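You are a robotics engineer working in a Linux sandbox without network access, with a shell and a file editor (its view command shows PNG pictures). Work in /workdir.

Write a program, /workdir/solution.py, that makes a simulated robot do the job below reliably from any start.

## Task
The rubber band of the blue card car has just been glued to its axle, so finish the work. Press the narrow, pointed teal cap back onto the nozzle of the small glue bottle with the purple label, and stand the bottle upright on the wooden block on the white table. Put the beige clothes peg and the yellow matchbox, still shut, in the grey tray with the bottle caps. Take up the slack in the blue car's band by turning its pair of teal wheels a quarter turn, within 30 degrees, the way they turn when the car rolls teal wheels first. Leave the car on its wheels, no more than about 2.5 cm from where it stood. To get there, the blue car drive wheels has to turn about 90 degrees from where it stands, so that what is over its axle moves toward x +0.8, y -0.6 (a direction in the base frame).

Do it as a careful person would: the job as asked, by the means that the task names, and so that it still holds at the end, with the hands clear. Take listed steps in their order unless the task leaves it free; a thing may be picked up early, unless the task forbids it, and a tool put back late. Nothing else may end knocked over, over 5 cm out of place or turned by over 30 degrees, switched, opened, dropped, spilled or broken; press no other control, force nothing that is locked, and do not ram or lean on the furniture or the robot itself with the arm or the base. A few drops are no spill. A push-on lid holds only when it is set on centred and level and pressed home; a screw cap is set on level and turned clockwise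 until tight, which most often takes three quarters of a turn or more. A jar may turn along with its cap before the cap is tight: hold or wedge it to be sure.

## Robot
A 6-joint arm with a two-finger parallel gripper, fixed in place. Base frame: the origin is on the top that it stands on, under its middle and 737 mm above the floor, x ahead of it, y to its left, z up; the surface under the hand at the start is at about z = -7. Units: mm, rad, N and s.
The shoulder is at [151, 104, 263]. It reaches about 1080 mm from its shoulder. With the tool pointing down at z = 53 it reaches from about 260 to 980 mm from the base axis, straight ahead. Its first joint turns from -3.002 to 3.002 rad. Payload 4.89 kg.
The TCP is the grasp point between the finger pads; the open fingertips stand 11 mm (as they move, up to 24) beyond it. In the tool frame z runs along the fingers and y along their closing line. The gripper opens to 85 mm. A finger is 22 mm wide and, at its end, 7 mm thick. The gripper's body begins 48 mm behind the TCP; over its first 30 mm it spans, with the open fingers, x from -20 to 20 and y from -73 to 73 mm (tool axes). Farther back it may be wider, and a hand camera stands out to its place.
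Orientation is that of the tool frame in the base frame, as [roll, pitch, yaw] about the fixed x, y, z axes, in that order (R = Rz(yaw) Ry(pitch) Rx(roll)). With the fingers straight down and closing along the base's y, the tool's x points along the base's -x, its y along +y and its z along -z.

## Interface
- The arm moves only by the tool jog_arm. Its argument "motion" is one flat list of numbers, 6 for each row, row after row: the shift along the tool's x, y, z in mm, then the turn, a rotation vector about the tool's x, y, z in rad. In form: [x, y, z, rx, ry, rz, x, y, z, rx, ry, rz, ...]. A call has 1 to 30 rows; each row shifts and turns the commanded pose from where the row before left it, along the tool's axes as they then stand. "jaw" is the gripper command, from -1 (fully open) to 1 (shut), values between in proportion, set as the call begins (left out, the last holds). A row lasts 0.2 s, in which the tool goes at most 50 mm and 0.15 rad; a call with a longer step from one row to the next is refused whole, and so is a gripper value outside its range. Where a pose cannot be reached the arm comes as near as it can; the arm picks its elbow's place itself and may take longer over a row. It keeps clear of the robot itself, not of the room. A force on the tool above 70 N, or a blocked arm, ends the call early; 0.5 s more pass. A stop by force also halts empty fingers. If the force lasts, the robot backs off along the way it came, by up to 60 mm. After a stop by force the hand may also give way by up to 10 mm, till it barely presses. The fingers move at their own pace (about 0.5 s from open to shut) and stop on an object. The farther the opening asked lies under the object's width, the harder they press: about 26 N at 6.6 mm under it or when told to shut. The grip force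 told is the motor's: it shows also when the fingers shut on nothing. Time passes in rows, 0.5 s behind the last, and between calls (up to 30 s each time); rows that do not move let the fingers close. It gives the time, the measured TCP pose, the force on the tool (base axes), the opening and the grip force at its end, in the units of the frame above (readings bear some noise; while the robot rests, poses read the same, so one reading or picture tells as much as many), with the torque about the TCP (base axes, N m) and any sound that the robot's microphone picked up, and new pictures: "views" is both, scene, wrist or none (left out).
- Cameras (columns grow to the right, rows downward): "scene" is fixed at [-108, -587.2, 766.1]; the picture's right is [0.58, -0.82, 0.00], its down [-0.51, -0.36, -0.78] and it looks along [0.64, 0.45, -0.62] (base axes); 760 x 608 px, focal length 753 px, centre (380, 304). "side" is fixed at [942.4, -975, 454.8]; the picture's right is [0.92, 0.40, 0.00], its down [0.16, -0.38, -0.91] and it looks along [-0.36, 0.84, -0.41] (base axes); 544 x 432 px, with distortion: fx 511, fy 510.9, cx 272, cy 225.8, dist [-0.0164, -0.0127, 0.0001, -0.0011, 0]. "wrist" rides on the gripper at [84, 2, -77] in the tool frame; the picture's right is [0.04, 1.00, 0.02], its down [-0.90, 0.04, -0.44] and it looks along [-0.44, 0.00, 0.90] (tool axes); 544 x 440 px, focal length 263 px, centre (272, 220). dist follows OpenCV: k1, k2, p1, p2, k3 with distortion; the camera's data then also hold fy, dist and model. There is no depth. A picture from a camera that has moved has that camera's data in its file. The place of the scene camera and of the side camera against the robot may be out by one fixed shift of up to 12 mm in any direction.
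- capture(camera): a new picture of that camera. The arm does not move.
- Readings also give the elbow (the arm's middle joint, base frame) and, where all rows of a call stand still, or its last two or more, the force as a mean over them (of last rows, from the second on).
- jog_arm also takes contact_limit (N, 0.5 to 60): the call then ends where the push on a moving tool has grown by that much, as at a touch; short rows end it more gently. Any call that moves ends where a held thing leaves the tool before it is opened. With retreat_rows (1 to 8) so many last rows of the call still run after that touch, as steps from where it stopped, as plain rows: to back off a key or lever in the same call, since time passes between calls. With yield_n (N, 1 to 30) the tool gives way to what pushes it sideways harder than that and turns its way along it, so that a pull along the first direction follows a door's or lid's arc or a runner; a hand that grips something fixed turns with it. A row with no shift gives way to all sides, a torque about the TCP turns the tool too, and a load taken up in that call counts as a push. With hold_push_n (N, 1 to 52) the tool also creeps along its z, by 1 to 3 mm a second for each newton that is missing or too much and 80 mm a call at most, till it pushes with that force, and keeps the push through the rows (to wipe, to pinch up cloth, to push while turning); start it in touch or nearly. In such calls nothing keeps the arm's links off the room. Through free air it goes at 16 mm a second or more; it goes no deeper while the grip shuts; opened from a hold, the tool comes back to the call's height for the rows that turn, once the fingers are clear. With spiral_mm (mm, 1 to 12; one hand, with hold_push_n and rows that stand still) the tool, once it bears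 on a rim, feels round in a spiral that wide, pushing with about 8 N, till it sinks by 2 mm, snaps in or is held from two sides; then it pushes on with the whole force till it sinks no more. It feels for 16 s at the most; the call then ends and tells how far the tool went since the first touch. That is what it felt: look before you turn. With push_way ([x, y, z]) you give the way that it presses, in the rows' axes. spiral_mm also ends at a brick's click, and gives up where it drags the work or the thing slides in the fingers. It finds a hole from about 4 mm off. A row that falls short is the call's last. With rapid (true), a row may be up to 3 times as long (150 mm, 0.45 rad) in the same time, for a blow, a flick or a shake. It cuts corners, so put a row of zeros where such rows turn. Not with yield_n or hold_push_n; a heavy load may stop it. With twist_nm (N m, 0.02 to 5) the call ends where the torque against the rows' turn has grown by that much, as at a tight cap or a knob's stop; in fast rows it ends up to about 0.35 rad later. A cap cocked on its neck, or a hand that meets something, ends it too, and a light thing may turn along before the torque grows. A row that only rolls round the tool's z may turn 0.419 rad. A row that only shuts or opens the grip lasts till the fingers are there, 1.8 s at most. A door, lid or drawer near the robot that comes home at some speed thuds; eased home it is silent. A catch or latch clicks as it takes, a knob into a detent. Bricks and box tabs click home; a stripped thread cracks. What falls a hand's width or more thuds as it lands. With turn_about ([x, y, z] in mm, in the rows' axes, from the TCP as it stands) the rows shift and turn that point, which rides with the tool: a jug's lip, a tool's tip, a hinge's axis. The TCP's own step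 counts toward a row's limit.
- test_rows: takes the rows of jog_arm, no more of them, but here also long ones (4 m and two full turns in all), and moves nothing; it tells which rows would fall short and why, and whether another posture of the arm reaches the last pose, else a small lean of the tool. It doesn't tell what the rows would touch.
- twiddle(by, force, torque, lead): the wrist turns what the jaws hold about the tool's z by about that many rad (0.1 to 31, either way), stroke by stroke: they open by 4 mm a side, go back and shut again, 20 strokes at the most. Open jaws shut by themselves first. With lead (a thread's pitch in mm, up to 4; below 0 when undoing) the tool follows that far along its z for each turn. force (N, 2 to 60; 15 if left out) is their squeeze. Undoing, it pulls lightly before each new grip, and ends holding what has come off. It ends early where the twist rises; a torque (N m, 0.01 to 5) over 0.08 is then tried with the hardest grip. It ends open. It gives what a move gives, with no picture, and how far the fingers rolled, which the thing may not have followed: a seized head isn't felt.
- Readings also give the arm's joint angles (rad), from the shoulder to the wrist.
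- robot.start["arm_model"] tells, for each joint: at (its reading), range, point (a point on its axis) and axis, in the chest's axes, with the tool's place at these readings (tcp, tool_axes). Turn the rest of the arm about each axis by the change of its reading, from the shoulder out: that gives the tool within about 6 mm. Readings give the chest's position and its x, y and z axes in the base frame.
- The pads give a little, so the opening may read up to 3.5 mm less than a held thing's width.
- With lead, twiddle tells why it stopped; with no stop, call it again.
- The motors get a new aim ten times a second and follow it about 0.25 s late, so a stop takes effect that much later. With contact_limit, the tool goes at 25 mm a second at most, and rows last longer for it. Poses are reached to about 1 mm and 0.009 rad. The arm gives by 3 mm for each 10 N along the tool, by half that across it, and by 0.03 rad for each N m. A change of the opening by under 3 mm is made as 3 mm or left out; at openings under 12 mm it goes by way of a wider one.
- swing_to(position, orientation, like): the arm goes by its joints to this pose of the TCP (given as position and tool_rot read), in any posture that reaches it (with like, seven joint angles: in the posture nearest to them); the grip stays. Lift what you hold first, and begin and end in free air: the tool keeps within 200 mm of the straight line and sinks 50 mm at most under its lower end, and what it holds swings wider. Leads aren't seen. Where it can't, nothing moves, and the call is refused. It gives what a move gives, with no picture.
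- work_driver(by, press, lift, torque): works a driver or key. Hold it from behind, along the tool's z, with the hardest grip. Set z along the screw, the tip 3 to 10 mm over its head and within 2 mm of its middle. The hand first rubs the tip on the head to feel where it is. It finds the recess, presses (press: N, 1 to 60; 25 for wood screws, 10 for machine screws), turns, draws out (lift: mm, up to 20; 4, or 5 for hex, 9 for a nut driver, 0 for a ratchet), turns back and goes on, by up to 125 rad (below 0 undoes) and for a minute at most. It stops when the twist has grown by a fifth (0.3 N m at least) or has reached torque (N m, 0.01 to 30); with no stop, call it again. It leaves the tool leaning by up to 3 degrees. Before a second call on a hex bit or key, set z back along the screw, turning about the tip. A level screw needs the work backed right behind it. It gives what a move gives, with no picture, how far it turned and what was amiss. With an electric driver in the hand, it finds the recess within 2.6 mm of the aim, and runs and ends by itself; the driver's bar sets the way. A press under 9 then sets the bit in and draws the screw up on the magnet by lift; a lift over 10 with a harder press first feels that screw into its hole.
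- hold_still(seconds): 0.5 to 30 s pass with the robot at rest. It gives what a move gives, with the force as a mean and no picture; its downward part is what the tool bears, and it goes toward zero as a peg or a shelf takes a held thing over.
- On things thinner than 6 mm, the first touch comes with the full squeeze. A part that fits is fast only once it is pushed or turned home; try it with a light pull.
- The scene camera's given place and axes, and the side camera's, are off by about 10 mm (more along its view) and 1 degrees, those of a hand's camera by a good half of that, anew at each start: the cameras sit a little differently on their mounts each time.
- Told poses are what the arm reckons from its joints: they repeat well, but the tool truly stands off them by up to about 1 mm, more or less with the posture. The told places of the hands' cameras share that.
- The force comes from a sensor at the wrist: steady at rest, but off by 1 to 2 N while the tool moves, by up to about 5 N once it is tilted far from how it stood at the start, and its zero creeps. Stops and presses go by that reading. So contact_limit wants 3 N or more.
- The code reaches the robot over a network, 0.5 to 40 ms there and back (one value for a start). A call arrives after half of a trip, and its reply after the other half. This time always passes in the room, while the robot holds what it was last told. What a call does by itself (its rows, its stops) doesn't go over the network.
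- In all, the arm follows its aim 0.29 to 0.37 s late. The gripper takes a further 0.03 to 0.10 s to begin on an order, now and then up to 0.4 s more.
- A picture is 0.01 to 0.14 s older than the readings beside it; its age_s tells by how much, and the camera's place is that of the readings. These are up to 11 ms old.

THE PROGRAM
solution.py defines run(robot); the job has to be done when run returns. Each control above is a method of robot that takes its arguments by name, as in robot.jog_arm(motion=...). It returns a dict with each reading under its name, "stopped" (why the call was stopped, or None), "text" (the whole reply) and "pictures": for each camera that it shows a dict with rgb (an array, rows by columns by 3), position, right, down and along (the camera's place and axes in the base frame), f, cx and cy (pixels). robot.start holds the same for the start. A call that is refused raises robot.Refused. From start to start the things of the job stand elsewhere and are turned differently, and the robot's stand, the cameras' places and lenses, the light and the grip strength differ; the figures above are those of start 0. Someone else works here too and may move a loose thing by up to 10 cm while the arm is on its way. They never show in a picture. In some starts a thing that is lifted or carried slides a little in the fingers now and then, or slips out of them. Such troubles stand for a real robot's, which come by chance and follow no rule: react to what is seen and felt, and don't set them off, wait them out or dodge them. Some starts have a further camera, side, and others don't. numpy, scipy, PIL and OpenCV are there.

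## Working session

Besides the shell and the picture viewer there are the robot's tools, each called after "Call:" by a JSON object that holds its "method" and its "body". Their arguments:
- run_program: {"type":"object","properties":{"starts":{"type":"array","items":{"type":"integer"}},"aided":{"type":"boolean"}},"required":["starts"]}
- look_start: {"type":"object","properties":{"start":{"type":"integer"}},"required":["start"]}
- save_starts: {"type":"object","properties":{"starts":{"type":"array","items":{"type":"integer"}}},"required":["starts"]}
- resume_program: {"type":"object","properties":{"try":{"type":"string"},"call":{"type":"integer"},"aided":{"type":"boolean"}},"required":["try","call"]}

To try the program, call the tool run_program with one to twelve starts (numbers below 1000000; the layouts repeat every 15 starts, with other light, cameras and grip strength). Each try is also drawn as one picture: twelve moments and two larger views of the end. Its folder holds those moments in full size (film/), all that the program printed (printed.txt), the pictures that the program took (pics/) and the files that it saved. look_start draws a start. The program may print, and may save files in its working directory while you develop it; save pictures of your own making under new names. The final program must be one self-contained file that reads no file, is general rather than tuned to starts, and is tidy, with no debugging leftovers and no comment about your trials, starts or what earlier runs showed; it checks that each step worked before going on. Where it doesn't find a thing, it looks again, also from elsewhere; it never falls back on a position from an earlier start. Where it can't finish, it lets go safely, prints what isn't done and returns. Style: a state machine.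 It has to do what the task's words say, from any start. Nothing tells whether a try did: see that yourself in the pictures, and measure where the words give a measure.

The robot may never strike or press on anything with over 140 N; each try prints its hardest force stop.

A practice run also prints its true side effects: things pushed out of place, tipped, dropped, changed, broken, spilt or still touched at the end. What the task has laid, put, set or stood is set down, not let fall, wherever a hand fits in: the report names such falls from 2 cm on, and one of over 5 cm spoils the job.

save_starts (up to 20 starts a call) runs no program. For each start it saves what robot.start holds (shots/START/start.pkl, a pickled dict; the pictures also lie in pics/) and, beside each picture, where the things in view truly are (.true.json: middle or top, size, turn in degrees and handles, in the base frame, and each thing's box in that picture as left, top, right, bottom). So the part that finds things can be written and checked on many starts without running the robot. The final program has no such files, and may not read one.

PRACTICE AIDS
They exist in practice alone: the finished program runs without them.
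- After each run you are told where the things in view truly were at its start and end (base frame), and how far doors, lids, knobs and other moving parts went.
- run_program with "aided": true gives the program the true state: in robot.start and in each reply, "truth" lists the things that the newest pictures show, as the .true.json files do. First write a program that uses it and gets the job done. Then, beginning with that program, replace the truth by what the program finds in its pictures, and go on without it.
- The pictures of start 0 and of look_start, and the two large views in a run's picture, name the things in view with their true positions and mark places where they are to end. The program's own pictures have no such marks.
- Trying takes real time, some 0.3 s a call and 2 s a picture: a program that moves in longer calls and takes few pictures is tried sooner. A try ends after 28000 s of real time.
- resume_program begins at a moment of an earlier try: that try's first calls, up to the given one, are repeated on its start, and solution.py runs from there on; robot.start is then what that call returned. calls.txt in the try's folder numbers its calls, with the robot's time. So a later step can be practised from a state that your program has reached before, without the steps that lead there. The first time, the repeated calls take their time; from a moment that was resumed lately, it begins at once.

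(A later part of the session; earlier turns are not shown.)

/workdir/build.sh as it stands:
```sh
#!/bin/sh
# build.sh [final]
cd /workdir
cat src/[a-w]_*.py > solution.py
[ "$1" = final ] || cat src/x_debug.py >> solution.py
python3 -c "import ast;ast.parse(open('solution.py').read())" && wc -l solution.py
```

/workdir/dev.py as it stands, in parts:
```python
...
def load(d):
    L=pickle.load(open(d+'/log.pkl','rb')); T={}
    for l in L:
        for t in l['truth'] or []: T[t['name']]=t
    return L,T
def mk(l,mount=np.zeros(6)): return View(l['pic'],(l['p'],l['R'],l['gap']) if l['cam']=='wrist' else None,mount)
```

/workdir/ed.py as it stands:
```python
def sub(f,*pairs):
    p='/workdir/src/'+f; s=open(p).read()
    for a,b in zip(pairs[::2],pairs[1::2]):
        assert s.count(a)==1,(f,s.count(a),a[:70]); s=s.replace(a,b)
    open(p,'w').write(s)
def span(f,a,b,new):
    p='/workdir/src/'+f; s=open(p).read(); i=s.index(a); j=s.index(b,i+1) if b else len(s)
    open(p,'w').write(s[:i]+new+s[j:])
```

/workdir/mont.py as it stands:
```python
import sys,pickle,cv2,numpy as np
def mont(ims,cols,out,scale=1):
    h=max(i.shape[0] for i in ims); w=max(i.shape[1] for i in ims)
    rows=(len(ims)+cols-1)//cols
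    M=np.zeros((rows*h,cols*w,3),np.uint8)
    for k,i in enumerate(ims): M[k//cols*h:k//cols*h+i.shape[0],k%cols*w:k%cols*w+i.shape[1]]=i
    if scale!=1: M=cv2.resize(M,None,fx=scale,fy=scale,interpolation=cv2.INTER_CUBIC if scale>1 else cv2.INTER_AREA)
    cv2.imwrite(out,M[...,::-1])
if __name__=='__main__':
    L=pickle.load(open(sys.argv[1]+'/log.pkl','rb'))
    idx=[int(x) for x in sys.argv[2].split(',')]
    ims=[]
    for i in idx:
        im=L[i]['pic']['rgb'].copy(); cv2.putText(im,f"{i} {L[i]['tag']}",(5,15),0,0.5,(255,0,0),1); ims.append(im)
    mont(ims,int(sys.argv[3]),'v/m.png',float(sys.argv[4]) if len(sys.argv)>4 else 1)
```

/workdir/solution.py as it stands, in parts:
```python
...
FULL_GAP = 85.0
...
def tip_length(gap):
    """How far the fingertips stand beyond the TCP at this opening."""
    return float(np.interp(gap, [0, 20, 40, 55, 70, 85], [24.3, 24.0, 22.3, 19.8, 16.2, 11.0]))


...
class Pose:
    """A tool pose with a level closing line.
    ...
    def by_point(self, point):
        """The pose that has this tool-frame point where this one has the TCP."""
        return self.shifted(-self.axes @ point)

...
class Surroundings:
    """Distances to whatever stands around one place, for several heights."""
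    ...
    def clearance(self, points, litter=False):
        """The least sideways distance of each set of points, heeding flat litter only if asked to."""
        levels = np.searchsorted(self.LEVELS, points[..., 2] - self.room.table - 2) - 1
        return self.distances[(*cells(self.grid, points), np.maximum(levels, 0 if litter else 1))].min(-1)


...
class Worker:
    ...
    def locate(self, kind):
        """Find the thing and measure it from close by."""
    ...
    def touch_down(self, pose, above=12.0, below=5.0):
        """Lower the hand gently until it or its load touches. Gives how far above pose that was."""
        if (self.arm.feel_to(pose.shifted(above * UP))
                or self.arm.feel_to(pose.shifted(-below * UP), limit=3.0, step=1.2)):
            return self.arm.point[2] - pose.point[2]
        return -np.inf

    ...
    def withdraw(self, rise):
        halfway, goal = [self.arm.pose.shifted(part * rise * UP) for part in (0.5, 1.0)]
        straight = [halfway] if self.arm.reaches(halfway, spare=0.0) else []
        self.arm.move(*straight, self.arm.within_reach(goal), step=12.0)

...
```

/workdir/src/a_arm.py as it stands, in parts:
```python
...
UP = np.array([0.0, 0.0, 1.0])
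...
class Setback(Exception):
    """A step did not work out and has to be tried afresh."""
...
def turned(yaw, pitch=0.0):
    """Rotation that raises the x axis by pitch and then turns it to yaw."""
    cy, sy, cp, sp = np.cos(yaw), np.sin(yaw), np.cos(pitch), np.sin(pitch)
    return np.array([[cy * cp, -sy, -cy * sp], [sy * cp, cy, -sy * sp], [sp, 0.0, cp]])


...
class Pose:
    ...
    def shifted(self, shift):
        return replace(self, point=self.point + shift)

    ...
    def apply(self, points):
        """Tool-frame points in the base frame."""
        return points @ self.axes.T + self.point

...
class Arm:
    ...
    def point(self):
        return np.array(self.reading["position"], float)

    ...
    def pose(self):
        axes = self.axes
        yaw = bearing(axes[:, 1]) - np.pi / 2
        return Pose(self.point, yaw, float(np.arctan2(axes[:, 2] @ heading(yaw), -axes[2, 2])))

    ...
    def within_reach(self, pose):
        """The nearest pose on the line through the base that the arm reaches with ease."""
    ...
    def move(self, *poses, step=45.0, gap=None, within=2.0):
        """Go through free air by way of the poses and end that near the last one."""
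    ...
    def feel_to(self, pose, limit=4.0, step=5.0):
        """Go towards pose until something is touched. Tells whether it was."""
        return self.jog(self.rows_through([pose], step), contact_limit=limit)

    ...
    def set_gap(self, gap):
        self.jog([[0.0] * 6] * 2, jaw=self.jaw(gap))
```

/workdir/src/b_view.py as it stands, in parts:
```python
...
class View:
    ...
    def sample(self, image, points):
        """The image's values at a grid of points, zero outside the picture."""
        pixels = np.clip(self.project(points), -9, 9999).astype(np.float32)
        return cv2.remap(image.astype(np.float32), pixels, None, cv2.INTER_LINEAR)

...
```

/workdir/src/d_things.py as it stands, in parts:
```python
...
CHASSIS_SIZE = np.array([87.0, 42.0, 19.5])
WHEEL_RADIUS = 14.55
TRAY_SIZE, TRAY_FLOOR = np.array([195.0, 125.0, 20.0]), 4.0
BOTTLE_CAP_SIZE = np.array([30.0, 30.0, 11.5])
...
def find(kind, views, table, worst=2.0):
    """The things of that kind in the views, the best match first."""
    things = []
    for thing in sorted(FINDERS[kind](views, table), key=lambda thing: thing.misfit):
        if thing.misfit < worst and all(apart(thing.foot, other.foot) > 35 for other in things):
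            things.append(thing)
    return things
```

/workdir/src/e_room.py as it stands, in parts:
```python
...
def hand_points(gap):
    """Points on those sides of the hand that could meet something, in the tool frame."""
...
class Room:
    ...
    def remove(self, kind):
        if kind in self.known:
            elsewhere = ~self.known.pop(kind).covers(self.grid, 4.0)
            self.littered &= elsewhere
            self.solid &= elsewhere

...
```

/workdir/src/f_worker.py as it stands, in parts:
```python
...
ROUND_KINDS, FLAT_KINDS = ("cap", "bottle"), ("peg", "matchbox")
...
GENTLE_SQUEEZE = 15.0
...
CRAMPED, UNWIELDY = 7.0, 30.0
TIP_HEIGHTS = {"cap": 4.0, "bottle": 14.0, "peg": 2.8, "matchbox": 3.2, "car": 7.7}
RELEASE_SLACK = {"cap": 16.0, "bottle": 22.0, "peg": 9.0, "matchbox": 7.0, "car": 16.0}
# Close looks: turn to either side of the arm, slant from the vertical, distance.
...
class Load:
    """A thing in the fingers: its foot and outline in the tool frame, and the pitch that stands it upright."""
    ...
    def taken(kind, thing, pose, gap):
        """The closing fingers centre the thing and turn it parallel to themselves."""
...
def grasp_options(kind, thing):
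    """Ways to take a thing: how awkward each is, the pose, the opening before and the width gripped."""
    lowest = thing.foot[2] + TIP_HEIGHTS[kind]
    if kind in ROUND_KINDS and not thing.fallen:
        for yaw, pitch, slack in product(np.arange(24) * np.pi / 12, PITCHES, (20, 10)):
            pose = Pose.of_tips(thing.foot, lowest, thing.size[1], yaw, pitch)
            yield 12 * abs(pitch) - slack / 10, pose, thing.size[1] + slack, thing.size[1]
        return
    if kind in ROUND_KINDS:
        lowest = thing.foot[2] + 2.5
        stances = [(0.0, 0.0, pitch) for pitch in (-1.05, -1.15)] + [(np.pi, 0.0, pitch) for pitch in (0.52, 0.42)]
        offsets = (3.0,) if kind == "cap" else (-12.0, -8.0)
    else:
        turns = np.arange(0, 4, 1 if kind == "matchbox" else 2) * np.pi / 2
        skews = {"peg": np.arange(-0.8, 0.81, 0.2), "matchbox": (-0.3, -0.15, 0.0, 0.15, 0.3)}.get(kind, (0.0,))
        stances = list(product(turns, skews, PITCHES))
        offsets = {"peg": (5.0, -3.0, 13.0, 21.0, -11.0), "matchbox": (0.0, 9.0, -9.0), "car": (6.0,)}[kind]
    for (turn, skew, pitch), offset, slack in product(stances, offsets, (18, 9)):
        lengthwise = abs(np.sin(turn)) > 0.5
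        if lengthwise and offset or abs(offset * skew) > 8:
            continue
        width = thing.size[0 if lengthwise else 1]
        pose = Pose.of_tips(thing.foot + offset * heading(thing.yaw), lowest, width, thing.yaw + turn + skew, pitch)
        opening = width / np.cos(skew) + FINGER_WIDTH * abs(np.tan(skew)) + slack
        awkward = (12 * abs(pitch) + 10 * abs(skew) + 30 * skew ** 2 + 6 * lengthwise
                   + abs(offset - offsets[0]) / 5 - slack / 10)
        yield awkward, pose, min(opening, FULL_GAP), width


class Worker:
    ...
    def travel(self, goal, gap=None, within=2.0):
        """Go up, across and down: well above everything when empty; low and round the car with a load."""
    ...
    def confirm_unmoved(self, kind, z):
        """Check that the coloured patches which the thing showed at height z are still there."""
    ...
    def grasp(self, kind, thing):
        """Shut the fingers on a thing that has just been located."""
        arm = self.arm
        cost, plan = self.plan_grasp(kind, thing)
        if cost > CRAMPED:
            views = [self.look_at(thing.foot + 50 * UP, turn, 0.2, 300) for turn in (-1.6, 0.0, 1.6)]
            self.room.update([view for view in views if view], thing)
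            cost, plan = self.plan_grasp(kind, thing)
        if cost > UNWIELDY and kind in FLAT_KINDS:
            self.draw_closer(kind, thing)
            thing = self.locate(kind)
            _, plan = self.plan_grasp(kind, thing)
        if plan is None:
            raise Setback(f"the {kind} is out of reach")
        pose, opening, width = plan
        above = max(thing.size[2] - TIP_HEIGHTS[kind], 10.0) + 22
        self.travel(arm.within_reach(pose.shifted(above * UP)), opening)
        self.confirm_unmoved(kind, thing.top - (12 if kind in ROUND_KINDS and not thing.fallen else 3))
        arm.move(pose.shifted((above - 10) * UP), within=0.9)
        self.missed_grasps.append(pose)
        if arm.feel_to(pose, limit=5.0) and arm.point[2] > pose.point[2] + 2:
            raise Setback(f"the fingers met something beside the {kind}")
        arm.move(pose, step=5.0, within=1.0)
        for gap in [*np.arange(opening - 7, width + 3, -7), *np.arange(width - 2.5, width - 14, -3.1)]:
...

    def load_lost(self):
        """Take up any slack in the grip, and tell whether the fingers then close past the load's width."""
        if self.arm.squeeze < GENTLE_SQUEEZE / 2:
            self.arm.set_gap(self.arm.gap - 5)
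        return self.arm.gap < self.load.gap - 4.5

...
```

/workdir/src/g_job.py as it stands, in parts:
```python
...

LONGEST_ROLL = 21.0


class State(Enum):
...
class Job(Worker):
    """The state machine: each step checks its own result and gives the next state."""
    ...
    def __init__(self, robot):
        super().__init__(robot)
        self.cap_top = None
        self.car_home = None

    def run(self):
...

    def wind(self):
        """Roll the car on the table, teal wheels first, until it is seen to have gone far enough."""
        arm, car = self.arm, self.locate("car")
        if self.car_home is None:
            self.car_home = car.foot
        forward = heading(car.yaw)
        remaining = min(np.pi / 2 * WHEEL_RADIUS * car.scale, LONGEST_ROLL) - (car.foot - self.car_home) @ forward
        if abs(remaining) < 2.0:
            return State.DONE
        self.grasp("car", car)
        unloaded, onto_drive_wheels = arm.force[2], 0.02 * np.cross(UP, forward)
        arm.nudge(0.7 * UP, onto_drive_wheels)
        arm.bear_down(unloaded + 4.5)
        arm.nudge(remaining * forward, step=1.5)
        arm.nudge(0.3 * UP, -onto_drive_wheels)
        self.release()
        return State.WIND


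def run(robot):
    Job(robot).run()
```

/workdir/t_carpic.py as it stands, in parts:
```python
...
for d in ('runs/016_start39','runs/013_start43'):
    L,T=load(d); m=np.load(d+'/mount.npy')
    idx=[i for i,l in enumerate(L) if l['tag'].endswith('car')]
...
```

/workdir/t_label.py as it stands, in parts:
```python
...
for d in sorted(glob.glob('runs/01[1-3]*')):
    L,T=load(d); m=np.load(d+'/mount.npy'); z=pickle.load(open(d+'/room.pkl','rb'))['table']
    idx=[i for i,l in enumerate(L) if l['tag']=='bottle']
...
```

View /workdir/runs/024_start302/film.png

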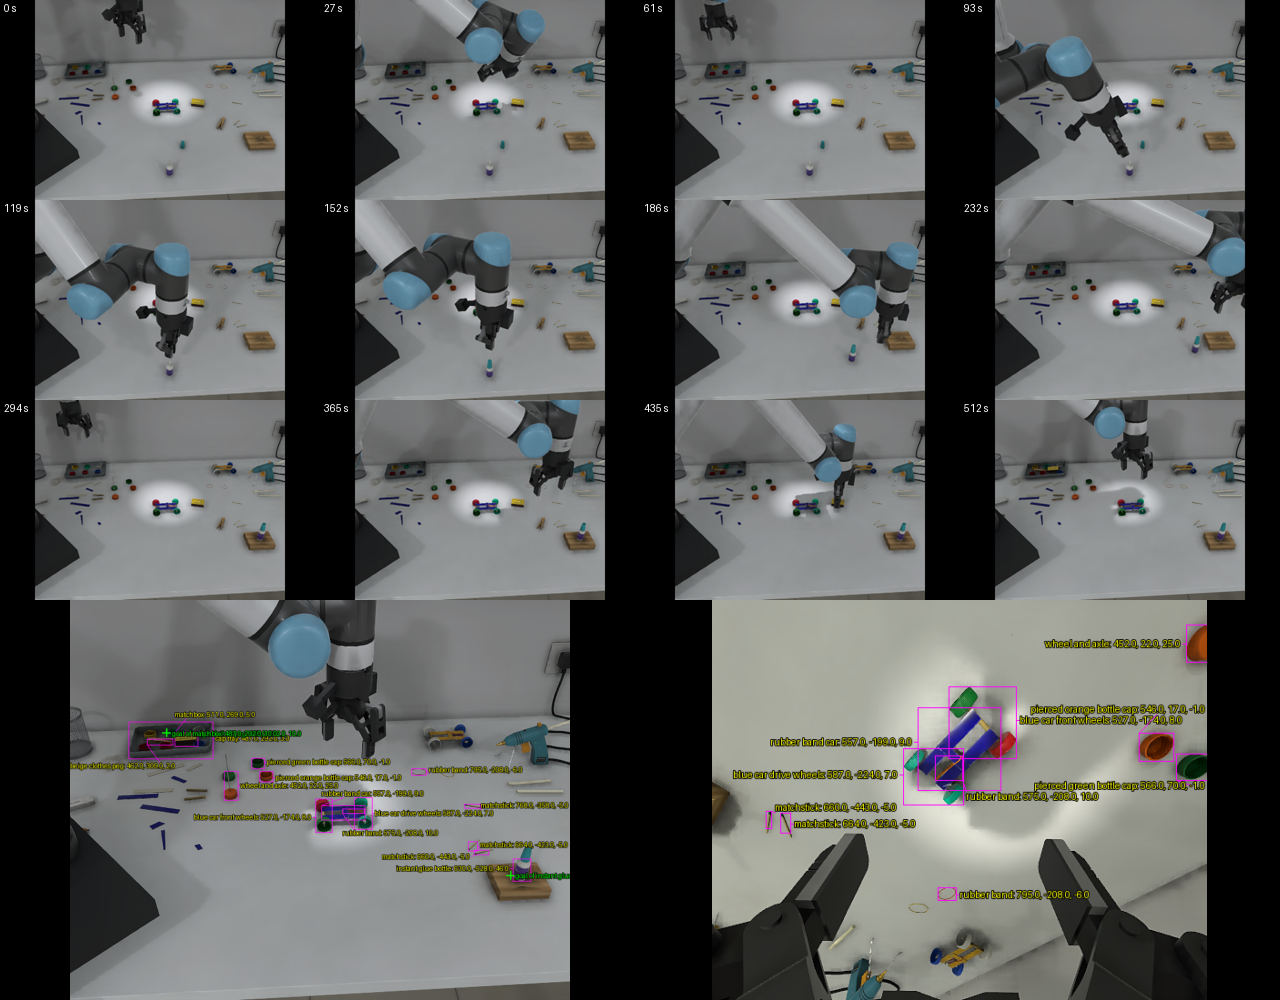

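```bash
cd /workdir && cat dev.py | head -40; cat src/b_view.py | sed -n 1,200p; cat src/c_fit.py | sed -n 1,60p
```

```text
import pickle,glob,sys,time
src=''.join(open(f).read() for f in sorted(glob.glob('/workdir/src/[a-w]_*.py')))
exec(compile(src,'all','exec'))
from mont import mont
np.set_printoptions(precision=2,suppress=True,linewidth=160)
def load(d):
    L=pickle.load(open(d+'/log.pkl','rb')); T={}
    for l in L:
        for t in l['truth'] or []: T[t['name']]=t
    return L,T
def mk(l,mount=np.zeros(6)): return View(l['pic'],(l['p'],l['R'],l['gap']) if l['cam']=='wrist' else None,mount)


# ---------------------------------------------------------------- pictures

def box_corners(low, high):
    return np.array([[x, y, z] for x in (low[0], high[0]) for y in (low[1], high[1])
                     for z in (low[2], high[2])], float)


def gripper_parts(gap):
    """Corners of the gripper's convex parts in the tool frame."""
    tip, inner = tip_length(gap), gap / 2
    finger = [box_corners((-11, inner, tip - 40), (11, inner + 8, tip)),
              box_corners((-8, inner, tip - 50), (8, inner + 14, tip - 14)),
              np.vstack([box_corners((-19, inner, tip - 52), (19, inner + 16, tip - 38)),
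                         box_corners((-19, 6, -80), (19, 73, -62)),
                         box_corners((-14, 50, tip - 75), (14, 64 + gap / 9, tip - 80 + gap / 2.6))])]
    return finger + [part * [1, -1, 1] for part in finger] + [box_corners((-30, -38, -80), (30, 38, -48))]


class View:
    """A picture with the place of its camera, and the hand if the camera rides on it."""

    def __init__(self, picture, tool=None, mount=np.zeros(6)):
        self.picture, self.tool = picture, tool
        self.rgb = np.asarray(picture["rgb"], np.uint8)
        self.focal = float(picture["f"])
        self.centre = np.array([picture["cx"], picture["cy"]], float) - 0.5
        self.position = np.array(picture["position"], float)
        self.axes = np.array([picture["right"], picture["down"], picture["along"]], float)
        if tool is not None:
            tool_axes = tool[1]
            self.position = self.position + tool_axes @ mount[:3]
            self.axes = self.axes @ Rotation.from_rotvec(tool_axes @ mount[3:]).as_matrix().T
        if "dist" in picture:
            lens = np.array([[self.focal, 0, self.centre[0]], [0, picture["fy"], self.centre[1]], [0, 0, 1]])
            ideal = lens.copy()
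            ideal[1, 1] = self.focal
            self.rgb = cv2.undistort(self.rgb, lens, np.array(picture["dist"], float), None, ideal)

    def project(self, points):
        local = (points - self.position) @ self.axes.T
        return local[..., :2] / np.maximum(local[..., 2:], 1.0) * self.focal + self.centre

    def rays(self, pixels):
        flat = (np.asarray(pixels, float) - self.centre) / self.focal
        rays = np.concatenate([flat, np.ones_like(flat[..., :1])], -1) @ self.axes
        return rays / np.linalg.norm(rays, axis=-1, keepdims=True)

    def cast(self, pixels, z):
        """Where the pixels' rays meet the level plane at z."""
        rays = self.rays(pixels)
        return self.position + rays * (z - self.position[2]) / np.minimum(rays[..., 2:], -0.02)

    def grain(self, point):
        """Millimetres per pixel at a point."""
        return max((point - self.position) @ self.axes[2], 1.0) / self.focal

    def outline(self, points):
        """Mask of the convex hull of the points."""
        mask = np.zeros(self.rgb.shape[:2], np.uint8)
        pixels = np.clip(self.project(points), -5000, 5000).round().astype(np.int32)
        return cv2.fillConvexPoly(mask, cv2.convexHull(pixels), 1) > 0

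    def sample(self, image, points):
        """The image's values at a grid of points, zero outside the picture."""
        pixels = np.clip(self.project(points), -9, 9999).astype(np.float32)
        return cv2.remap(image.astype(np.float32), pixels, None, cv2.INTER_LINEAR)

    @cached_property
    def clear(self):
        """Pixels that the gripper does not cover."""
        covered = np.zeros(self.rgb.shape[:2], bool)
        if self.tool is not None:
            point, axes, gap = self.tool
            for part in gripper_parts(gap):
                covered |= self.outline(part @ axes.T + point)
        covered[[0, -1]] = covered[:, [0, -1]] = True
        return ~ndimage.binary_dilation(covered, iterations=2)

    @cached_property
    def balanced(self):
        """The picture scaled so that the white table is (1, 1, 1)."""
        image = cv2.GaussianBlur(self.rgb.astype(np.float32), (0, 0), 0.6) + 1
        pixels = image[self.clear][::7]
        level = pixels.mean(1)
        pixels = pixels[(level >= np.percentile(level, 35)) & (level <= np.percentile(level, 85))]
        tint = np.median(pixels / pixels.mean(1, keepdims=True), 0)
        return image / (tint * np.median(pixels)).astype(np.float32)

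    @cached_property
    def hsv(self):
        return cv2.split(cv2.cvtColor(self.balanced, cv2.COLOR_RGB2HSV))

    @cached_property
    def vividness(self):
        """Saturation, damped in the dark, which light and shade hardly change."""
        _, saturation, value = self.hsv
        return saturation * value / (value + 0.12)

    @cached_property
    def shade(self):
        return np.log(self.hsv[2])

    @cached_property
    def bare(self):
        """Pixels that show nothing but the table: pale, even and not very dark."""
        smooth = cv2.GaussianBlur(self.shade, (0, 0), 0.8)
        detail = np.abs(smooth - cv2.medianBlur(smooth, 5)) + np.abs(smooth - cv2.GaussianBlur(smooth, (0, 0), 1.5))
        covered = (self.vividness > 0.17) | (self.hsv[2] < 0.33) | (detail > 0.045)
        return self.clear & ~morph(covered & self.clear, cv2.MORPH_CLOSE, 3)


def level_grid(centre, half, cell, z):
    """Points of a level square around centre; rows run along y, columns along x."""
    steps = np.arange(-half, half + cell / 2, cell)
    x, y = np.meshgrid(centre[0] + steps, centre[1] + steps)
    return np.stack([x, y, np.full_like(x, z)], -1)


def match_marks(views, centre, table):
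    """Pairs of pixels that show the same coloured corner in two views."""
    half, cell = 420.0, 1.2
    grid = level_grid(centre, half, cell, table)
    plans = [np.clip(view.sample(view.vividness, grid) * 330 - 25, 0, 255).astype(np.uint8) for view in views]
    usable = []
    for view in views:
        steep = np.linalg.norm(grid - view.position, axis=-1) < 1.7 * (view.position[2] - table)
        seen = view.sample(ndimage.binary_erosion(view.clear, iterations=14), grid) > 0.5
        usable.append(cv2.erode((steep & seen).astype(np.uint8), np.ones((15, 15), np.uint8)))
    flow = dict(winSize=(15, 15), maxLevel=3)
    matches = []
    for second in range(len(views)):
        for first in range(second):
            marks = cv2.goodFeaturesToTrack(plans[first], 90, 0.01, 7, mask=usable[first] & usable[second],
                                            blockSize=5)
            if marks is None:
                continue
            there, found, error = cv2.calcOpticalFlowPyrLK(plans[first], plans[second], marks, None, **flow)
            back, _, _ = cv2.calcOpticalFlowPyrLK(plans[second], plans[first], there, None, **flow)
            good = (found[:, 0] > 0) & (np.linalg.norm(back - marks, axis=2)[:, 0] < 0.4) & (error[:, 0] < 14)
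            if good.any():
                points = [np.c_[cells[good, 0] * cell + grid[0, 0, :2], np.full(good.sum(), table)]
                          for cells in (marks, there)]
                matches.append((first, second, views[first].project(points[0]), views[second].project(points[1])))
    return matches


def steepest_rise(places, profile):
    slope = ndimage.gaussian_filter1d(profile, 3, order=1)
    peaks, _ = ndimage.label(slope > 0.6 * slope.max())
    weights = (slope - 0.6 * slope.max()) * (peaks == peaks[slope.argmax()]) + 1e-12
    return float(weights @ places / weights.sum())


def fingertip_corners(views):
    """Tool-frame places at which the outer corners of the open fingertips appear."""
    view = views[0]
    point, axes, gap = view.tool
    shade = np.median([other.hsv[2] for other in views], 0)
    outward, onward = np.arange(gap / 2 + 2, gap / 2 + 12, 0.1), np.arange(0, 15, 0.1)
    corners = []
    for side in (1, -1):
        y, z = np.meshgrid(outward * side, onward)
        face = view.sample(shade, np.stack([np.full_like(y, FINGER_WIDTH / 2), y, z], -1) @ axes.T + point)
        end = max(steepest_rise(onward, face[:, :25].mean(1)), 2.0)
        edge = steepest_rise(outward, face[(onward > end - 5) & (onward < end - 1.5)].mean(0))
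        corners.append([FINGER_WIDTH / 2, side * edge, end])
    return np.array(corners)


def calibrate_mount(views, matches):
    """The hand camera's shift and turn against its told place.

    Rays to the same mark have to meet, and the open fingertips have to appear where they are.
    """
    point, axes, gap = views[0].tool
    corners = np.array([[FINGER_WIDTH / 2, side * (gap / 2 + 6.6), 8.45] for side in (1, -1)]) @ axes.T + point
    spread = np.array([6.0, 6.0, 6.0, 0.012, 0.012, 0.012])

    def mounted(mount):
        return [View(view.picture, view.tool, mount) for view in views]

    def errors(mount, tips):
        moved, misses = mounted(mount), []
        for first, second, here, there in matches:
            normal = np.cross(moved[first].rays(here), moved[second].rays(there))
            base = moved[second].position - moved[first].position
            misses.append(normal @ base / (np.linalg.norm(normal, axis=1) + 1e-9))
        fingers = [] if tips is None else np.tile(0.15 * (moved[0].project(corners) - tips).ravel(), 300)
        return np.concatenate([*misses, fingers, 0.3 * mount / spread])

    mount, tips = np.zeros(6), None
    for tolerance in (3.0, 1.0, 0.7, 0.4):
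        if tolerance < 1.0:
            moved = mounted(mount)
            tips = moved[0].project(fingertip_corners(moved) @ axes.T + point)
        mount = least_squares(errors, mount, args=(tips,), x_scale=spread, loss="cauchy", f_scale=tolerance).x
    return mount


# ---------------------------------------------------------------- outlines

@dataclass(frozen=True)
class Colour:
    """Hues (degrees) and least saturation of single pixels, and the ranges for a whole patch."""
    hues: tuple
    least: float
    patch_hues: tuple
    patch_saturations: tuple

    def mask(self, view):
        hue, saturation, value = view.hsv
        return ((hue >= self.hues[0]) & (hue <= self.hues[1])
                & (saturation > self.least) & (saturation * value > 0.028))

    def suits(self, blob):
        hue, saturation = blob.tone
        return (self.patch_hues[0] <= hue <= self.patch_hues[1]
                and self.patch_saturations[0] <= saturation <= self.patch_saturations[1])


CAP_TEAL = Colour((167, 208), 0.22, (173, 201), (0.3, 0.76))
WHEEL_TEAL = Colour((144, 184), 0.25, (148, 180), (0.3, 1.0))
PURPLE = Colour((238, 300), 0.09, (247, 280), (0.12, 0.62))
WOOD = Colour((20, 49), 0.19, (26, 46), (0.22, 0.6))
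YELLOW = Colour((37, 66), 0.38, (40, 58), (0.48, 1.0))
BLUE = Colour((224, 256), 0.3, (231, 250), (0.42, 1.0))

COMPASS = np.array([heading(angle)[:2] for angle in np.linspace(0, 2 * np.pi, 32, endpoint=False)])


def morph(mask, operation, radius):
    width = 2 * int(round(radius)) + 1
    kernel = cv2.getStructuringElement(cv2.MORPH_ELLIPSE, (width, width))
    return cv2.morphologyEx(mask.astype(np.uint8), operation, kernel) > 0


def split(mask, radius):
    """Cut a mask apart wherever a disc of that radius does not pass."""
    cores, _ = ndimage.label(morph(ndimage.binary_fill_holes(mask), cv2.MORPH_ERODE, radius))
    distance, nearest = ndimage.distance_transform_edt(cores == 0, return_indices=True)
    owner = cores[tuple(nearest)] * (distance < 1.5 * radius + 1)
    return mask & (owner > 0) & (ndimage.minimum_filter(owner, 3) == ndimage.maximum_filter(owner, 3))


class Blob:
    """A patch of a picture, and the rectangle that it covers on the level plane at z."""

    def __init__(self, view, contour, z):
        self.view, self.pixels = view, contour.reshape(-1, 2)
        self.area = cv2.contourArea(contour) + cv2.arcLength(contour, True) / 2
        self.extent = (self.pixels @ COMPASS.T).max(0) + 0.25
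        centre, sides, angle = cv2.minAreaRect(view.cast(self.pixels, z)[:, :2].astype(np.float32))
        self.centre = at(centre, z)
        self.grain = view.grain(self.centre)
        self.length, self.width = max(sides) + self.grain, min(sides) + self.grain
        self.yaw = np.radians(angle) + (np.pi / 2 if sides[1] > sides[0] else 0.0)
```

```bash
cd /workdir && sed -n 60,115p src/c_fit.py; cat > t_wheel.py <<'E'
from dev import *
ims=[]
for d in sorted(glob.glob('runs/024_*'))[:8]:
    L,T=load(d); mount=np.load(d+'/mount.npy'); table=pickle.load(open(d+'/room.pkl','rb'))['table']
    idx=[i for i,l in enumerate(L) if l['tag']=='car'][:2]
    V=[mk(L[i],mount) for i in idx]
    car=find('car',V,table)[0]
    v=mk([l for l in L if l['tag']=='check car'][0],mount)
    for w in (V[0],V[1]):
        x,y=np.meshgrid(np.arange(-75,75,0.5),np.arange(-60,60,0.5))
        g=np.stack([x,y,np.full_like(x,14.5*car.scale)],-1)@turned(car.yaw).T+car.foot
        im=w.sample(w.rgb,g).astype(np.uint8).copy()
        for yy in (-42.5,42.5): cv2.line(im,(200,int((yy+60)*2)),(300,int((yy+60)*2)),(255,0,0),1)
        cv2.putText(im,f"{d[-3:]} {car.scale:.2f}",(3,12),0,0.4,(255,0,0),1)
        ims.append(im)
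mont(ims,4,'v/m.png')
E
python3 t_wheel.py
```

```text
    @cached_property
    def tone(self):
        """Hue and saturation of the patch's more vivid half."""
        inside = cv2.fillPoly(np.zeros(self.view.rgb.shape[:2], np.uint8), [self.pixels], 1) > 0
        vividness = self.view.vividness[inside]
        colour = np.median(self.view.balanced[inside][vividness >= np.median(vividness)], 0)
        return cv2.cvtColor(colour[None, None], cv2.COLOR_RGB2HSV)[0, 0, :2]


def blobs_of(view, mask, z, lengths):
    contours, _ = cv2.findContours(mask.astype(np.uint8), cv2.RETR_LIST, cv2.CHAIN_APPROX_SIMPLE)
    blobs = [Blob(view, contour, z) for contour in contours if cv2.contourArea(contour, True) <= -8]
    return [blob for blob in blobs if lengths[0] <= blob.length <= lengths[1] and blob.grain < 3.2]


def sightings(views, colour, z, lengths, tidy=lambda view, mask: morph(mask, cv2.MORPH_CLOSE, 1)):
    """Groups of patches of this colour and length, one from each view, that lie at one place."""
    found = [[blob for blob in blobs_of(view, tidy(view, colour.mask(view)), z, lengths) if colour.suits(blob)]
             for view in views]
    for blob in found[0] if all(found) else []:
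        group = [min(blobs, key=lambda other: apart(other.centre, blob.centre)) for blobs in found]
        if all(apart(other.centre, blob.centre) < 50 for other in group):
            yield group


def fit_outline(blobs, shape, guess, spread):
    """Fit a convex shape(parameters, view) to blobs, with the parameters held near their guess.

    Gives the parameters and a misfit that is about 1 or less for the right thing.
    """
    guess, spread = np.array(guess, float), np.array(spread, float)

    def errors(steps):
        parameters = guess + steps * spread
        gaps = [((blob.view.project(shape(parameters, blob.view)) @ COMPASS.T).max(0) - blob.extent)
                / np.hypot(0.8, 0.6 / blob.grain) for blob in blobs]
        return np.r_[np.concatenate(gaps), 2 * steps]

    fit = least_squares(errors, np.zeros(len(guess)), max_nfev=30, ftol=1e-4)
    parameters = guess + fit.x * spread
    hulls = [cv2.convexHull(blob.view.project(shape(parameters, blob.view)).astype(np.float32)) for blob in blobs]
    filled = min(blob.area / max(cv2.contourArea(hull), 1.0) for blob, hull in zip(blobs, hulls))
    outline = np.mean(fit.fun[:-len(guess)] ** 2)
    return parameters, float(np.sqrt(outline + fit.x @ fit.x / 6) + 6 * max(0.0, 0.6 - filled))


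def lathe(profile, foot, axis, scale=1.0):
    """Points on the rings (height, radius) of a round thing."""
    across = np.cross(axis, UP if abs(axis[2]) < 0.7 else heading(0.0))
    across /= np.linalg.norm(across)
    ring = COMPASS @ np.array([across, np.cross(axis, across)])
    return np.concatenate([foot + scale * (height * axis + radius * ring) for height, radius in profile])
```

View /workdir/v/m.png

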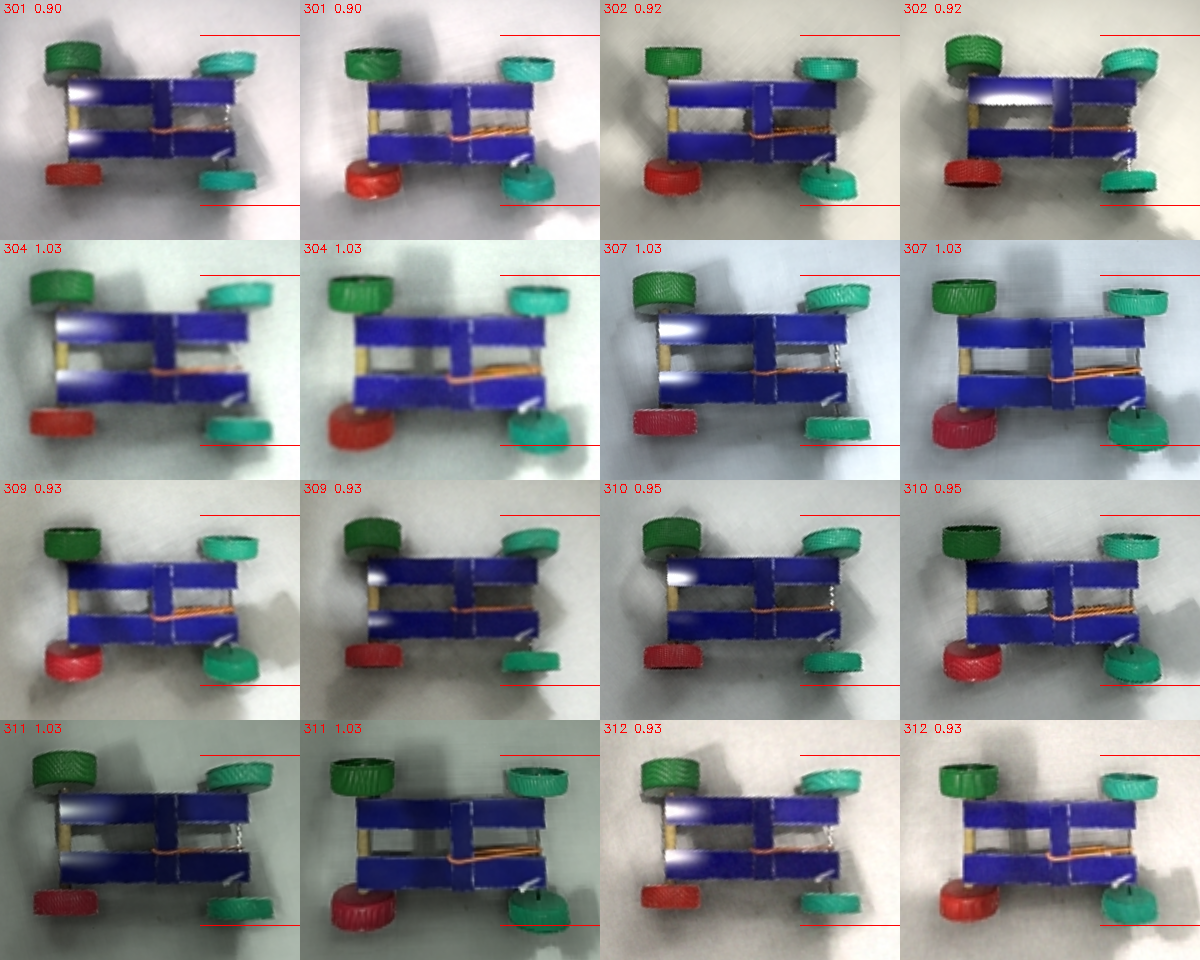

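```bash
cd /workdir && cp -r src src_roll
python3 - <<'E'
from ed import *
sub('d_things.py','WHEEL_RADIUS = 14.55\n','WHEEL_RADIUS, WHEEL_SPAN = 14.55, 72.5\nDRIVE_AXLE = np.array([42.5, 1.9, WHEEL_RADIUS])\n')
sub('f_worker.py',
'''TIP_HEIGHTS = {"cap": 4.0, "bottle": 14.0, "peg": 2.8, "matchbox": 3.2, "car": 7.7}
RELEASE_SLACK = {"cap": 16.0, "bottle": 22.0, "peg": 9.0, "matchbox": 7.0, "car": 16.0}''',
'''TIP_HEIGHTS = {"cap": 4.0, "bottle": 14.0, "peg": 2.8, "matchbox": 3.2}
RELEASE_SLACK = {"cap": 16.0, "bottle": 22.0, "peg": 9.0, "matchbox": 7.0}''',
'''        skews = {"peg": np.arange(-0.8, 0.81, 0.2), "matchbox": (-0.3, -0.15, 0.0, 0.15, 0.3)}.get(kind, (0.0,))
''','''        skews = np.arange(-0.8, 0.81, 0.2) if kind == "peg" else (-0.3, -0.15, 0.0, 0.15, 0.3)
''',
'''        offsets = {"peg": (5.0, -3.0, 13.0, 21.0, -11.0), "matchbox": (0.0, 9.0, -9.0), "car": (6.0,)}[kind]
''','''        offsets = (5.0, -3.0, 13.0, 21.0, -11.0) if kind == "peg" else (0.0, 9.0, -9.0)
''',
'''        """Shut the fingers on a thing that has just been located."""
        arm = self.arm
''','''        """Take hold of a thing that has just been located."""
''')
span('f_worker.py','''        pose, opening, width = plan
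''','''    def load_lost(self):''','''        self.missed_grasps.append(plan[0])
        self.come_down(kind, *plan[:2])
        self.pinch(kind, *plan[1:])
        self.missed_grasps.pop()
        self.load = Load.taken(kind, thing, self.arm.pose, self.arm.gap)
        self.room.remove(kind)

    def come_down(self, kind, pose, opening):
        """Lower the open fingers round a thing, after a last look that it is still there."""
        arm, thing = self.arm, self.room.known[kind]
        above = max(thing.top - pose.apply(hand_points(opening))[:, 2].min(), 10.0) + 22
        self.travel(arm.within_reach(pose.shifted(above * UP)), opening)
        self.confirm_unmoved(kind, thing.top - (12 if kind in ROUND_KINDS and not thing.fallen else 3))
        arm.move(pose.shifted((above - 10) * UP), within=0.9)
        if arm.feel_to(pose, limit=5.0) and arm.point[2] > pose.point[2] + 2:
            raise Setback(f"the fingers met something beside the {kind}")
        arm.move(pose, step=5.0, within=1.0)

    def pinch(self, kind, opening, width):
        """Shut the fingers no harder than needed, and check that they hold something of that width."""
        arm = self.arm
        for gap in [*np.arange(opening - 7, width + 3, -7), *np.arange(width - 2.5, width - 14, -3.1)]:
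            arm.set_gap(gap)
            if arm.squeeze > GENTLE_SQUEEZE:
                break
        if not width - 6.5 < arm.gap < width + 4.5:
            arm.set_gap(opening)
            raise Setback(f"the fingers did not get the {kind}")

''')
E
cat ed.py; sed -n '/def grasp(self/,/def load_lost/p' src/f_worker.py
```

```text
def sub(f,*pairs):
    p='/workdir/src/'+f; s=open(p).read()
    for a,b in zip(pairs[::2],pairs[1::2]):
        assert s.count(a)==1,(f,s.count(a),a[:70]); s=s.replace(a,b)
    open(p,'w').write(s)
def span(f,a,b,new):
    p='/workdir/src/'+f; s=open(p).read(); i=s.index(a); j=s.index(b,i+1) if b else len(s)
    open(p,'w').write(s[:i]+new+s[j:])
    def grasp(self, kind, thing):
        """Take hold of a thing that has just been located."""
        cost, plan = self.plan_grasp(kind, thing)
        if cost > CRAMPED:
            views = [self.look_at(thing.foot + 50 * UP, turn, 0.2, 300) for turn in (-1.6, 0.0, 1.6)]
            self.room.update([view for view in views if view], thing)
            cost, plan = self.plan_grasp(kind, thing)
        if cost > UNWIELDY and kind in FLAT_KINDS:
            self.draw_closer(kind, thing)
            thing = self.locate(kind)
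            _, plan = self.plan_grasp(kind, thing)
        if plan is None:
            raise Setback(f"the {kind} is out of reach")
        self.missed_grasps.append(plan[0])
        self.come_down(kind, *plan[:2])
        self.pinch(kind, *plan[1:])
        self.missed_grasps.pop()
        self.load = Load.taken(kind, thing, self.arm.pose, self.arm.gap)
        self.room.remove(kind)

    def come_down(self, kind, pose, opening):
        """Lower the open fingers round a thing, after a last look that it is still there."""
        arm, thing = self.arm, self.room.known[kind]
        above = max(thing.top - pose.apply(hand_points(opening))[:, 2].min(), 10.0) + 22
        self.travel(arm.within_reach(pose.shifted(above * UP)), opening)
        self.confirm_unmoved(kind, thing.top - (12 if kind in ROUND_KINDS and not thing.fallen else 3))
        arm.move(pose.shifted((above - 10) * UP), within=0.9)
        if arm.feel_to(pose, limit=5.0) and arm.point[2] > pose.point[2] + 2:
            raise Setback(f"the fingers met something beside the {kind}")
        arm.move(pose, step=5.0, within=1.0)

    def pinch(self, kind, opening, width):
        """Shut the fingers no harder than needed, and check that they hold something of that width."""
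        arm = self.arm
        for gap in [*np.arange(opening - 7, width + 3, -7), *np.arange(width - 2.5, width - 14, -3.1)]:
            arm.set_gap(gap)
            if arm.squeeze > GENTLE_SQUEEZE:
                break
        if not width - 6.5 < arm.gap < width + 4.5:
            arm.set_gap(opening)
            raise Setback(f"the fingers did not get the {kind}")

    def load_lost(self):
```

```bash
cd /workdir && python3 - <<'E'
from ed import *
sub('g_job.py','LONGEST_ROLL = 21.0\n','WINDING, LONGEST_STROKE = np.pi / 2, 0.82\n','        self.car_home = None\n','        self.wound = 0.0\n')
span('g_job.py','    def wind(self):','\n\ndef run(robot):','''    def plan_stroke(self, car, angle):
        """Poses that swing the hand forwards over the car's drive axle, with the fingertips just past it."""
        around = Surroundings(self.room, car.foot, ignore="car")
        axle = car.foot + turned(car.yaw) @ DRIVE_AXLE * car.scale
        grip = np.array([0.0, 0.0, tip_length(WHEEL_SPAN * car.scale) - 4])
        strokes = [[Pose(axle, car.yaw + turn, lean + part * angle * np.cos(turn)).by_point(grip)
                    for part in np.linspace(0.5, -0.5, 16)] for turn, lean in product((0.0, np.pi), (-0.15, 0.0, -0.3))]
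        strokes = [stroke for stroke in strokes if all(map(self.arm.reaches, stroke))]
        if not strokes:
            raise Setback("the car is out of reach")
        hand = hand_points(FULL_GAP)
        return max(strokes, key=lambda stroke: min(15, *(around.clearance(pose.apply(hand)) for pose in stroke)))

    def wind(self):
        """Pinch the teal wheels across their axle and turn them just clear of the table, a stroke at a time."""
        arm, car = self.arm, self.locate("car")
        if self.wound > WINDING - 0.15:
            return State.DONE
        stroke = self.plan_stroke(car, min(WINDING - self.wound, LONGEST_STROKE))
        self.come_down("car", stroke[0], FULL_GAP)
        self.pinch("car", FULL_GAP, WHEEL_SPAN * car.scale)
        pitch = arm.pose.pitch
        try:
            arm.move(*(pose.shifted(2.5 * UP) for pose in stroke))
            self.touch_down(stroke[-1], above=1.5, below=2.0)
        finally:
            self.wound += abs(arm.pose.pitch - pitch)
            arm.set_gap(FULL_GAP)
        self.withdraw(60.0)
        return State.WIND
''')
E
cat > exp_wind.py <<'E'

_sv=Job.survey
def _survey(self):
    _sv(self); return State.WIND
Job.survey=_survey
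E
./build.sh; cat exp_wind.py >> solution.py
```

```text
1774 solution.py
```

Call:
{"method": "run_program", "body": {"starts": [76,79,86], "aided": true}}

```text
start 76: the program ran to its end; ended at 445 s after 268 calls; force stops 0; side effects: car tipped; car was pushed out of place; car band was pushed out of place; picture: runs/025_start76/film.png
truly, at the start (base frame, mm): instant glue bottle middle [329.0, -340.0, 29.0], turned -114.0 degrees; wooden block top top [505.0, -427.0, 18.0], turned -37.0 degrees; beige clothes peg middle [533.0, -129.0, 2.0], turned -169.0 degrees; cap tray middle [323.0, 388.0, 7.0], turned 117.0 degrees; matchbox middle [711.0, -437.0, 4.0], turned 16.0 degrees; blue car drive wheels middle [449.0, -111.0, 11.0], turned to 0.0 degrees (shut 0.0, open 360.0); matchstick middle [468.0, -297.0, -2.0], turned -67.0 degrees; wooden block middle [505.0, -427.0, 7.0], turned -43.0 degrees; matchstick middle [588.0, -310.0, -2.0], turned -99.0 degrees; matchstick middle [540.0, -223.0, -2.0], turned -43.0 degrees; instant glue cap middle [323.0, -243.0, 11.0], turned -95.0 degrees; jaw of the beige clothes peg middle [529.0, -122.0, 2.0], turned to -0.0 degrees (shut 0.0, open 20.0); rubber band middle [437.0, -96.0, 13.0]; rubber band car middle [419.0, -87.0, 13.0], turned -43.0 degrees; matchbox tray middle [711.0, -437.0, 2.0], slid to 0.0 (shut 0.0, open 41.0); blue car front wheels middle [390.0, -62.0, 11.0], turned to 0.0 degrees (shut 0.0, open 360.0)
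truly, at the end (base frame, mm): instant glue bottle middle [329.0, -340.0, 29.0], turned -114.0 degrees; wooden block top top [505.0, -427.0, 18.0], turned -37.0 degrees; beige clothes peg middle [557.0, -163.0, 2.0], turned -134.0 degrees; cap tray middle [323.0, 388.0, 7.0], turned 117.0 degrees; matchbox middle [711.0, -437.0, 4.0], turned 16.0 degrees; blue car drive wheels middle [390.0, 76.0, 11.0], turned to -640.5 degrees (shut 0.0, open 360.0); blue car front wheels middle [420.0, 5.0, 11.0], turned to -16.7 degrees (shut 0.0, open 360.0); jaw of the beige clothes peg middle [550.0, -159.0, 2.0], turned to -0.0 degrees (shut 0.0, open 20.0); rubber band car middle [405.0, 40.0, 9.0], turned 116.0 degrees; rubber band middle [398.0, 59.0, 7.0]; matchstick middle [540.0, -223.0, -2.0], turned -43.0 degrees; instant glue cap middle [323.0, -243.0, 11.0], turned -95.0 degrees; matchstick middle [468.0, -297.0, -2.0], turned -67.0 degrees; pierced orange bottle cap middle [403.0, 112.0, 3.0], turned -45.0 degrees; rubber band middle [669.0, -112.0, -2.0]; wheel and axle middle [331.0, 117.0, 28.0], turned -43.0 degrees
truly, parts that move: blue car drive wheels turns from 0 (shut) to 360 (open) degrees: 0 at the start, -640.5 to 104.6 on the way, -640.5 at the end; jaw of the beige clothes peg turns from 0 (shut) to 20 (open) degrees: -0 at the start, -0 to -0 on the way, -0 at the end; matchbox tray slides from 0 (shut) to 41 (open) mm: 0 at the start, 0 to 0 on the way, 0 at the end; blue car front wheels turns from 0 (shut) to 360 (open) degrees: 0 at the start, -16.7 to 212.5 on the way, -16.7 at the end
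#81 Could not turn the teal wheels: the car is nowhere to be seen
#118 Could not turn the teal wheels: the car is nowhere to be seen
#155 Could not turn the teal wheels: the car is nowhere to be seen
#192 Could not turn the teal wheels: the car is nowhere to be seen
#229 Could not turn the teal wheels: the car is nowhere to be seen
#266 Could not turn the teal wheels: the car is nowhere to be seen
#268 Not done: turn the teal wheels
#268 cpu 33 pics 147

start 79: the program ran to its end; ended at 137 s after 65 calls; force stops 0; side effects: none; picture: runs/025_start79/film.png
truly, at the start (base frame, mm): instant glue bottle middle [694.0, 131.0, 27.0], turned -143.0 degrees; wooden block top top [891.0, 183.0, 15.0], turned 12.0 degrees; beige clothes peg middle [877.0, 504.0, -4.0], turned 99.0 degrees; cap tray middle [182.0, 666.0, 2.0], turned -171.0 degrees; matchbox middle [675.0, 346.0, -1.0], turned 1.0 degrees; blue car drive wheels middle [575.0, 376.0, 6.0], turned to 0.0 degrees (shut 0.0, open 360.0); wheel and axle middle [287.0, 449.0, 26.0], turned 6.0 degrees; reed sleeve middle [206.0, 433.0, -6.0], turned 150.0 degrees; card offcut middle [231.0, 386.0, -8.0], turned 19.0 degrees; reed sleeve middle [203.0, 464.0, -6.0], turned -175.0 degrees; wheel and axle middle [269.0, 523.0, 26.0], turned 36.0 degrees; card offcut middle [215.0, 324.0, -8.0], turned 75.0 degrees; short card strip middle [176.0, 517.0, -8.0], turned -2.0 degrees; long card strip middle [96.0, 393.0, -8.0], turned 8.0 degrees; pierced orange bottle cap middle [358.0, 510.0, -3.0], turned -43.0 degrees; short card strip middle [146.0, 545.0, -8.0], turned 14.0 degrees
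truly, at the end (base frame, mm): instant glue bottle middle [694.0, 131.0, 27.0], turned -143.0 degrees; wooden block top top [891.0, 183.0, 15.0], turned 12.0 degrees; beige clothes peg middle [877.0, 504.0, -4.0], turned 99.0 degrees; cap tray middle [182.0, 666.0, 2.0], turned -171.0 degrees; matchbox middle [675.0, 346.0, -1.0], turned 1.0 degrees; blue car drive wheels middle [576.0, 375.0, 6.0], turned to 88.9 degrees (shut 0.0, open 360.0); rubber band car middle [532.0, 368.0, 9.0], turned 6.0 degrees; rubber band middle [553.0, 376.0, 9.0]; blue car front wheels middle [488.0, 361.0, 7.0], turned to -1.4 degrees (shut 0.0, open 360.0); matchbox tray middle [675.0, 346.0, -4.0], slid to 0.0 (shut 0.0, open 47.0); pierced orange bottle cap middle [358.0, 510.0, -3.0], turned -43.0 degrees; instant glue cap middle [600.0, 151.0, 7.0], turned -52.0 degrees; matchstick middle [761.0, 348.0, -8.0], turned -1.0 degrees; wheel and axle middle [287.0, 449.0, 26.0], turned 6.0 degrees; matchstick middle [772.0, 270.0, -8.0], turned 25.0 degrees; pierced green bottle cap middle [347.0, 586.0, -3.0], turned 82.0 degrees
truly, parts that move: blue car drive wheels turns from 0 (shut) to 360 (open) degrees: 0 at the start, -0.4 to 89.9 on the way, 88.9 at the end; blue car front wheels turns from 0 (shut) to 360 (open) degrees: 0 at the start, -2.7 to 0.5 on the way, -1.4 at the end; matchbox tray slides from 0 (shut) to 47 (open) mm: 0 at the start, 0 to 0 on the way, 0 at the end
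#65 The job is done.
#65 cpu 24 pics 20

start 86: the program ran to its end; ended at 141 s after 66 calls; force stops 0; side effects: none; picture: runs/025_start86/film.png
truly, at the start (base frame, mm): instant glue bottle middle [535.0, 107.0, 30.0], turned 133.0 degrees; wooden block top top [924.0, 6.0, 18.0], turned 2.0 degrees; beige clothes peg middle [918.0, 259.0, 0.0], turned -147.0 degrees; cap tray middle [262.0, 633.0, 5.0], turned -9.0 degrees; matchbox middle [900.0, 338.0, 2.0], turned -95.0 degrees; blue car drive wheels middle [650.0, 244.0, 10.0], turned to -0.0 degrees (shut 0.0, open 360.0); instant glue cap middle [636.0, 20.0, 10.0], turned 52.0 degrees
truly, at the end (base frame, mm): instant glue bottle middle [535.0, 107.0, 30.0], turned 133.0 degrees; wooden block top top [924.0, 6.0, 18.0], turned 2.0 degrees; beige clothes peg middle [918.0, 259.0, 0.0], turned -147.0 degrees; cap tray middle [262.0, 633.0, 5.0], turned -9.0 degrees; matchbox middle [900.0, 338.0, 2.0], turned -95.0 degrees; blue car drive wheels middle [650.0, 242.0, 10.0], turned to 89.2 degrees (shut 0.0, open 360.0); rubber band car middle [606.0, 242.0, 12.0], turned -4.0 degrees; rubber band middle [629.0, 246.0, 12.0]; blue car front wheels middle [563.0, 242.0, 10.0], turned to 0.4 degrees (shut 0.0, open 360.0); matchstick middle [810.0, 191.0, -4.0], turned 55.0 degrees; instant glue cap middle [636.0, 20.0, 10.0], turned 52.0 degrees; pierced orange bottle cap middle [465.0, 417.0, 0.0], turned -3.0 degrees; wheel and axle middle [383.0, 361.0, 29.0], turned -4.0 degrees; matchstick middle [827.0, 99.0, -4.0], turned -70.0 degrees; pierced green bottle cap middle [465.0, 480.0, 0.0], turned 22.0 degrees; rubber band middle [844.0, 401.0, -5.0]
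truly, parts that move: blue car drive wheels turns from 0 (shut) to 360 (open) degrees: -0 at the start, -1.7 to 89.6 on the way, 89.2 at the end; blue car front wheels turns from 0 (shut) to 360 (open) degrees: -0 at the start, -3.1 to 1.9 on the way, 0.4 at the end; jaw of the beige clothes peg turns from 0 (shut) to 20 (open) degrees: -0 at the start, -0 to -0 on the way, -0 at the end; matchbox tray slides from 0 (shut) to 46 (open) mm: 0 at the start, 0 to 0 on the way, 0 at the end
#66 The job is done.
#66 cpu 25 pics 20
```

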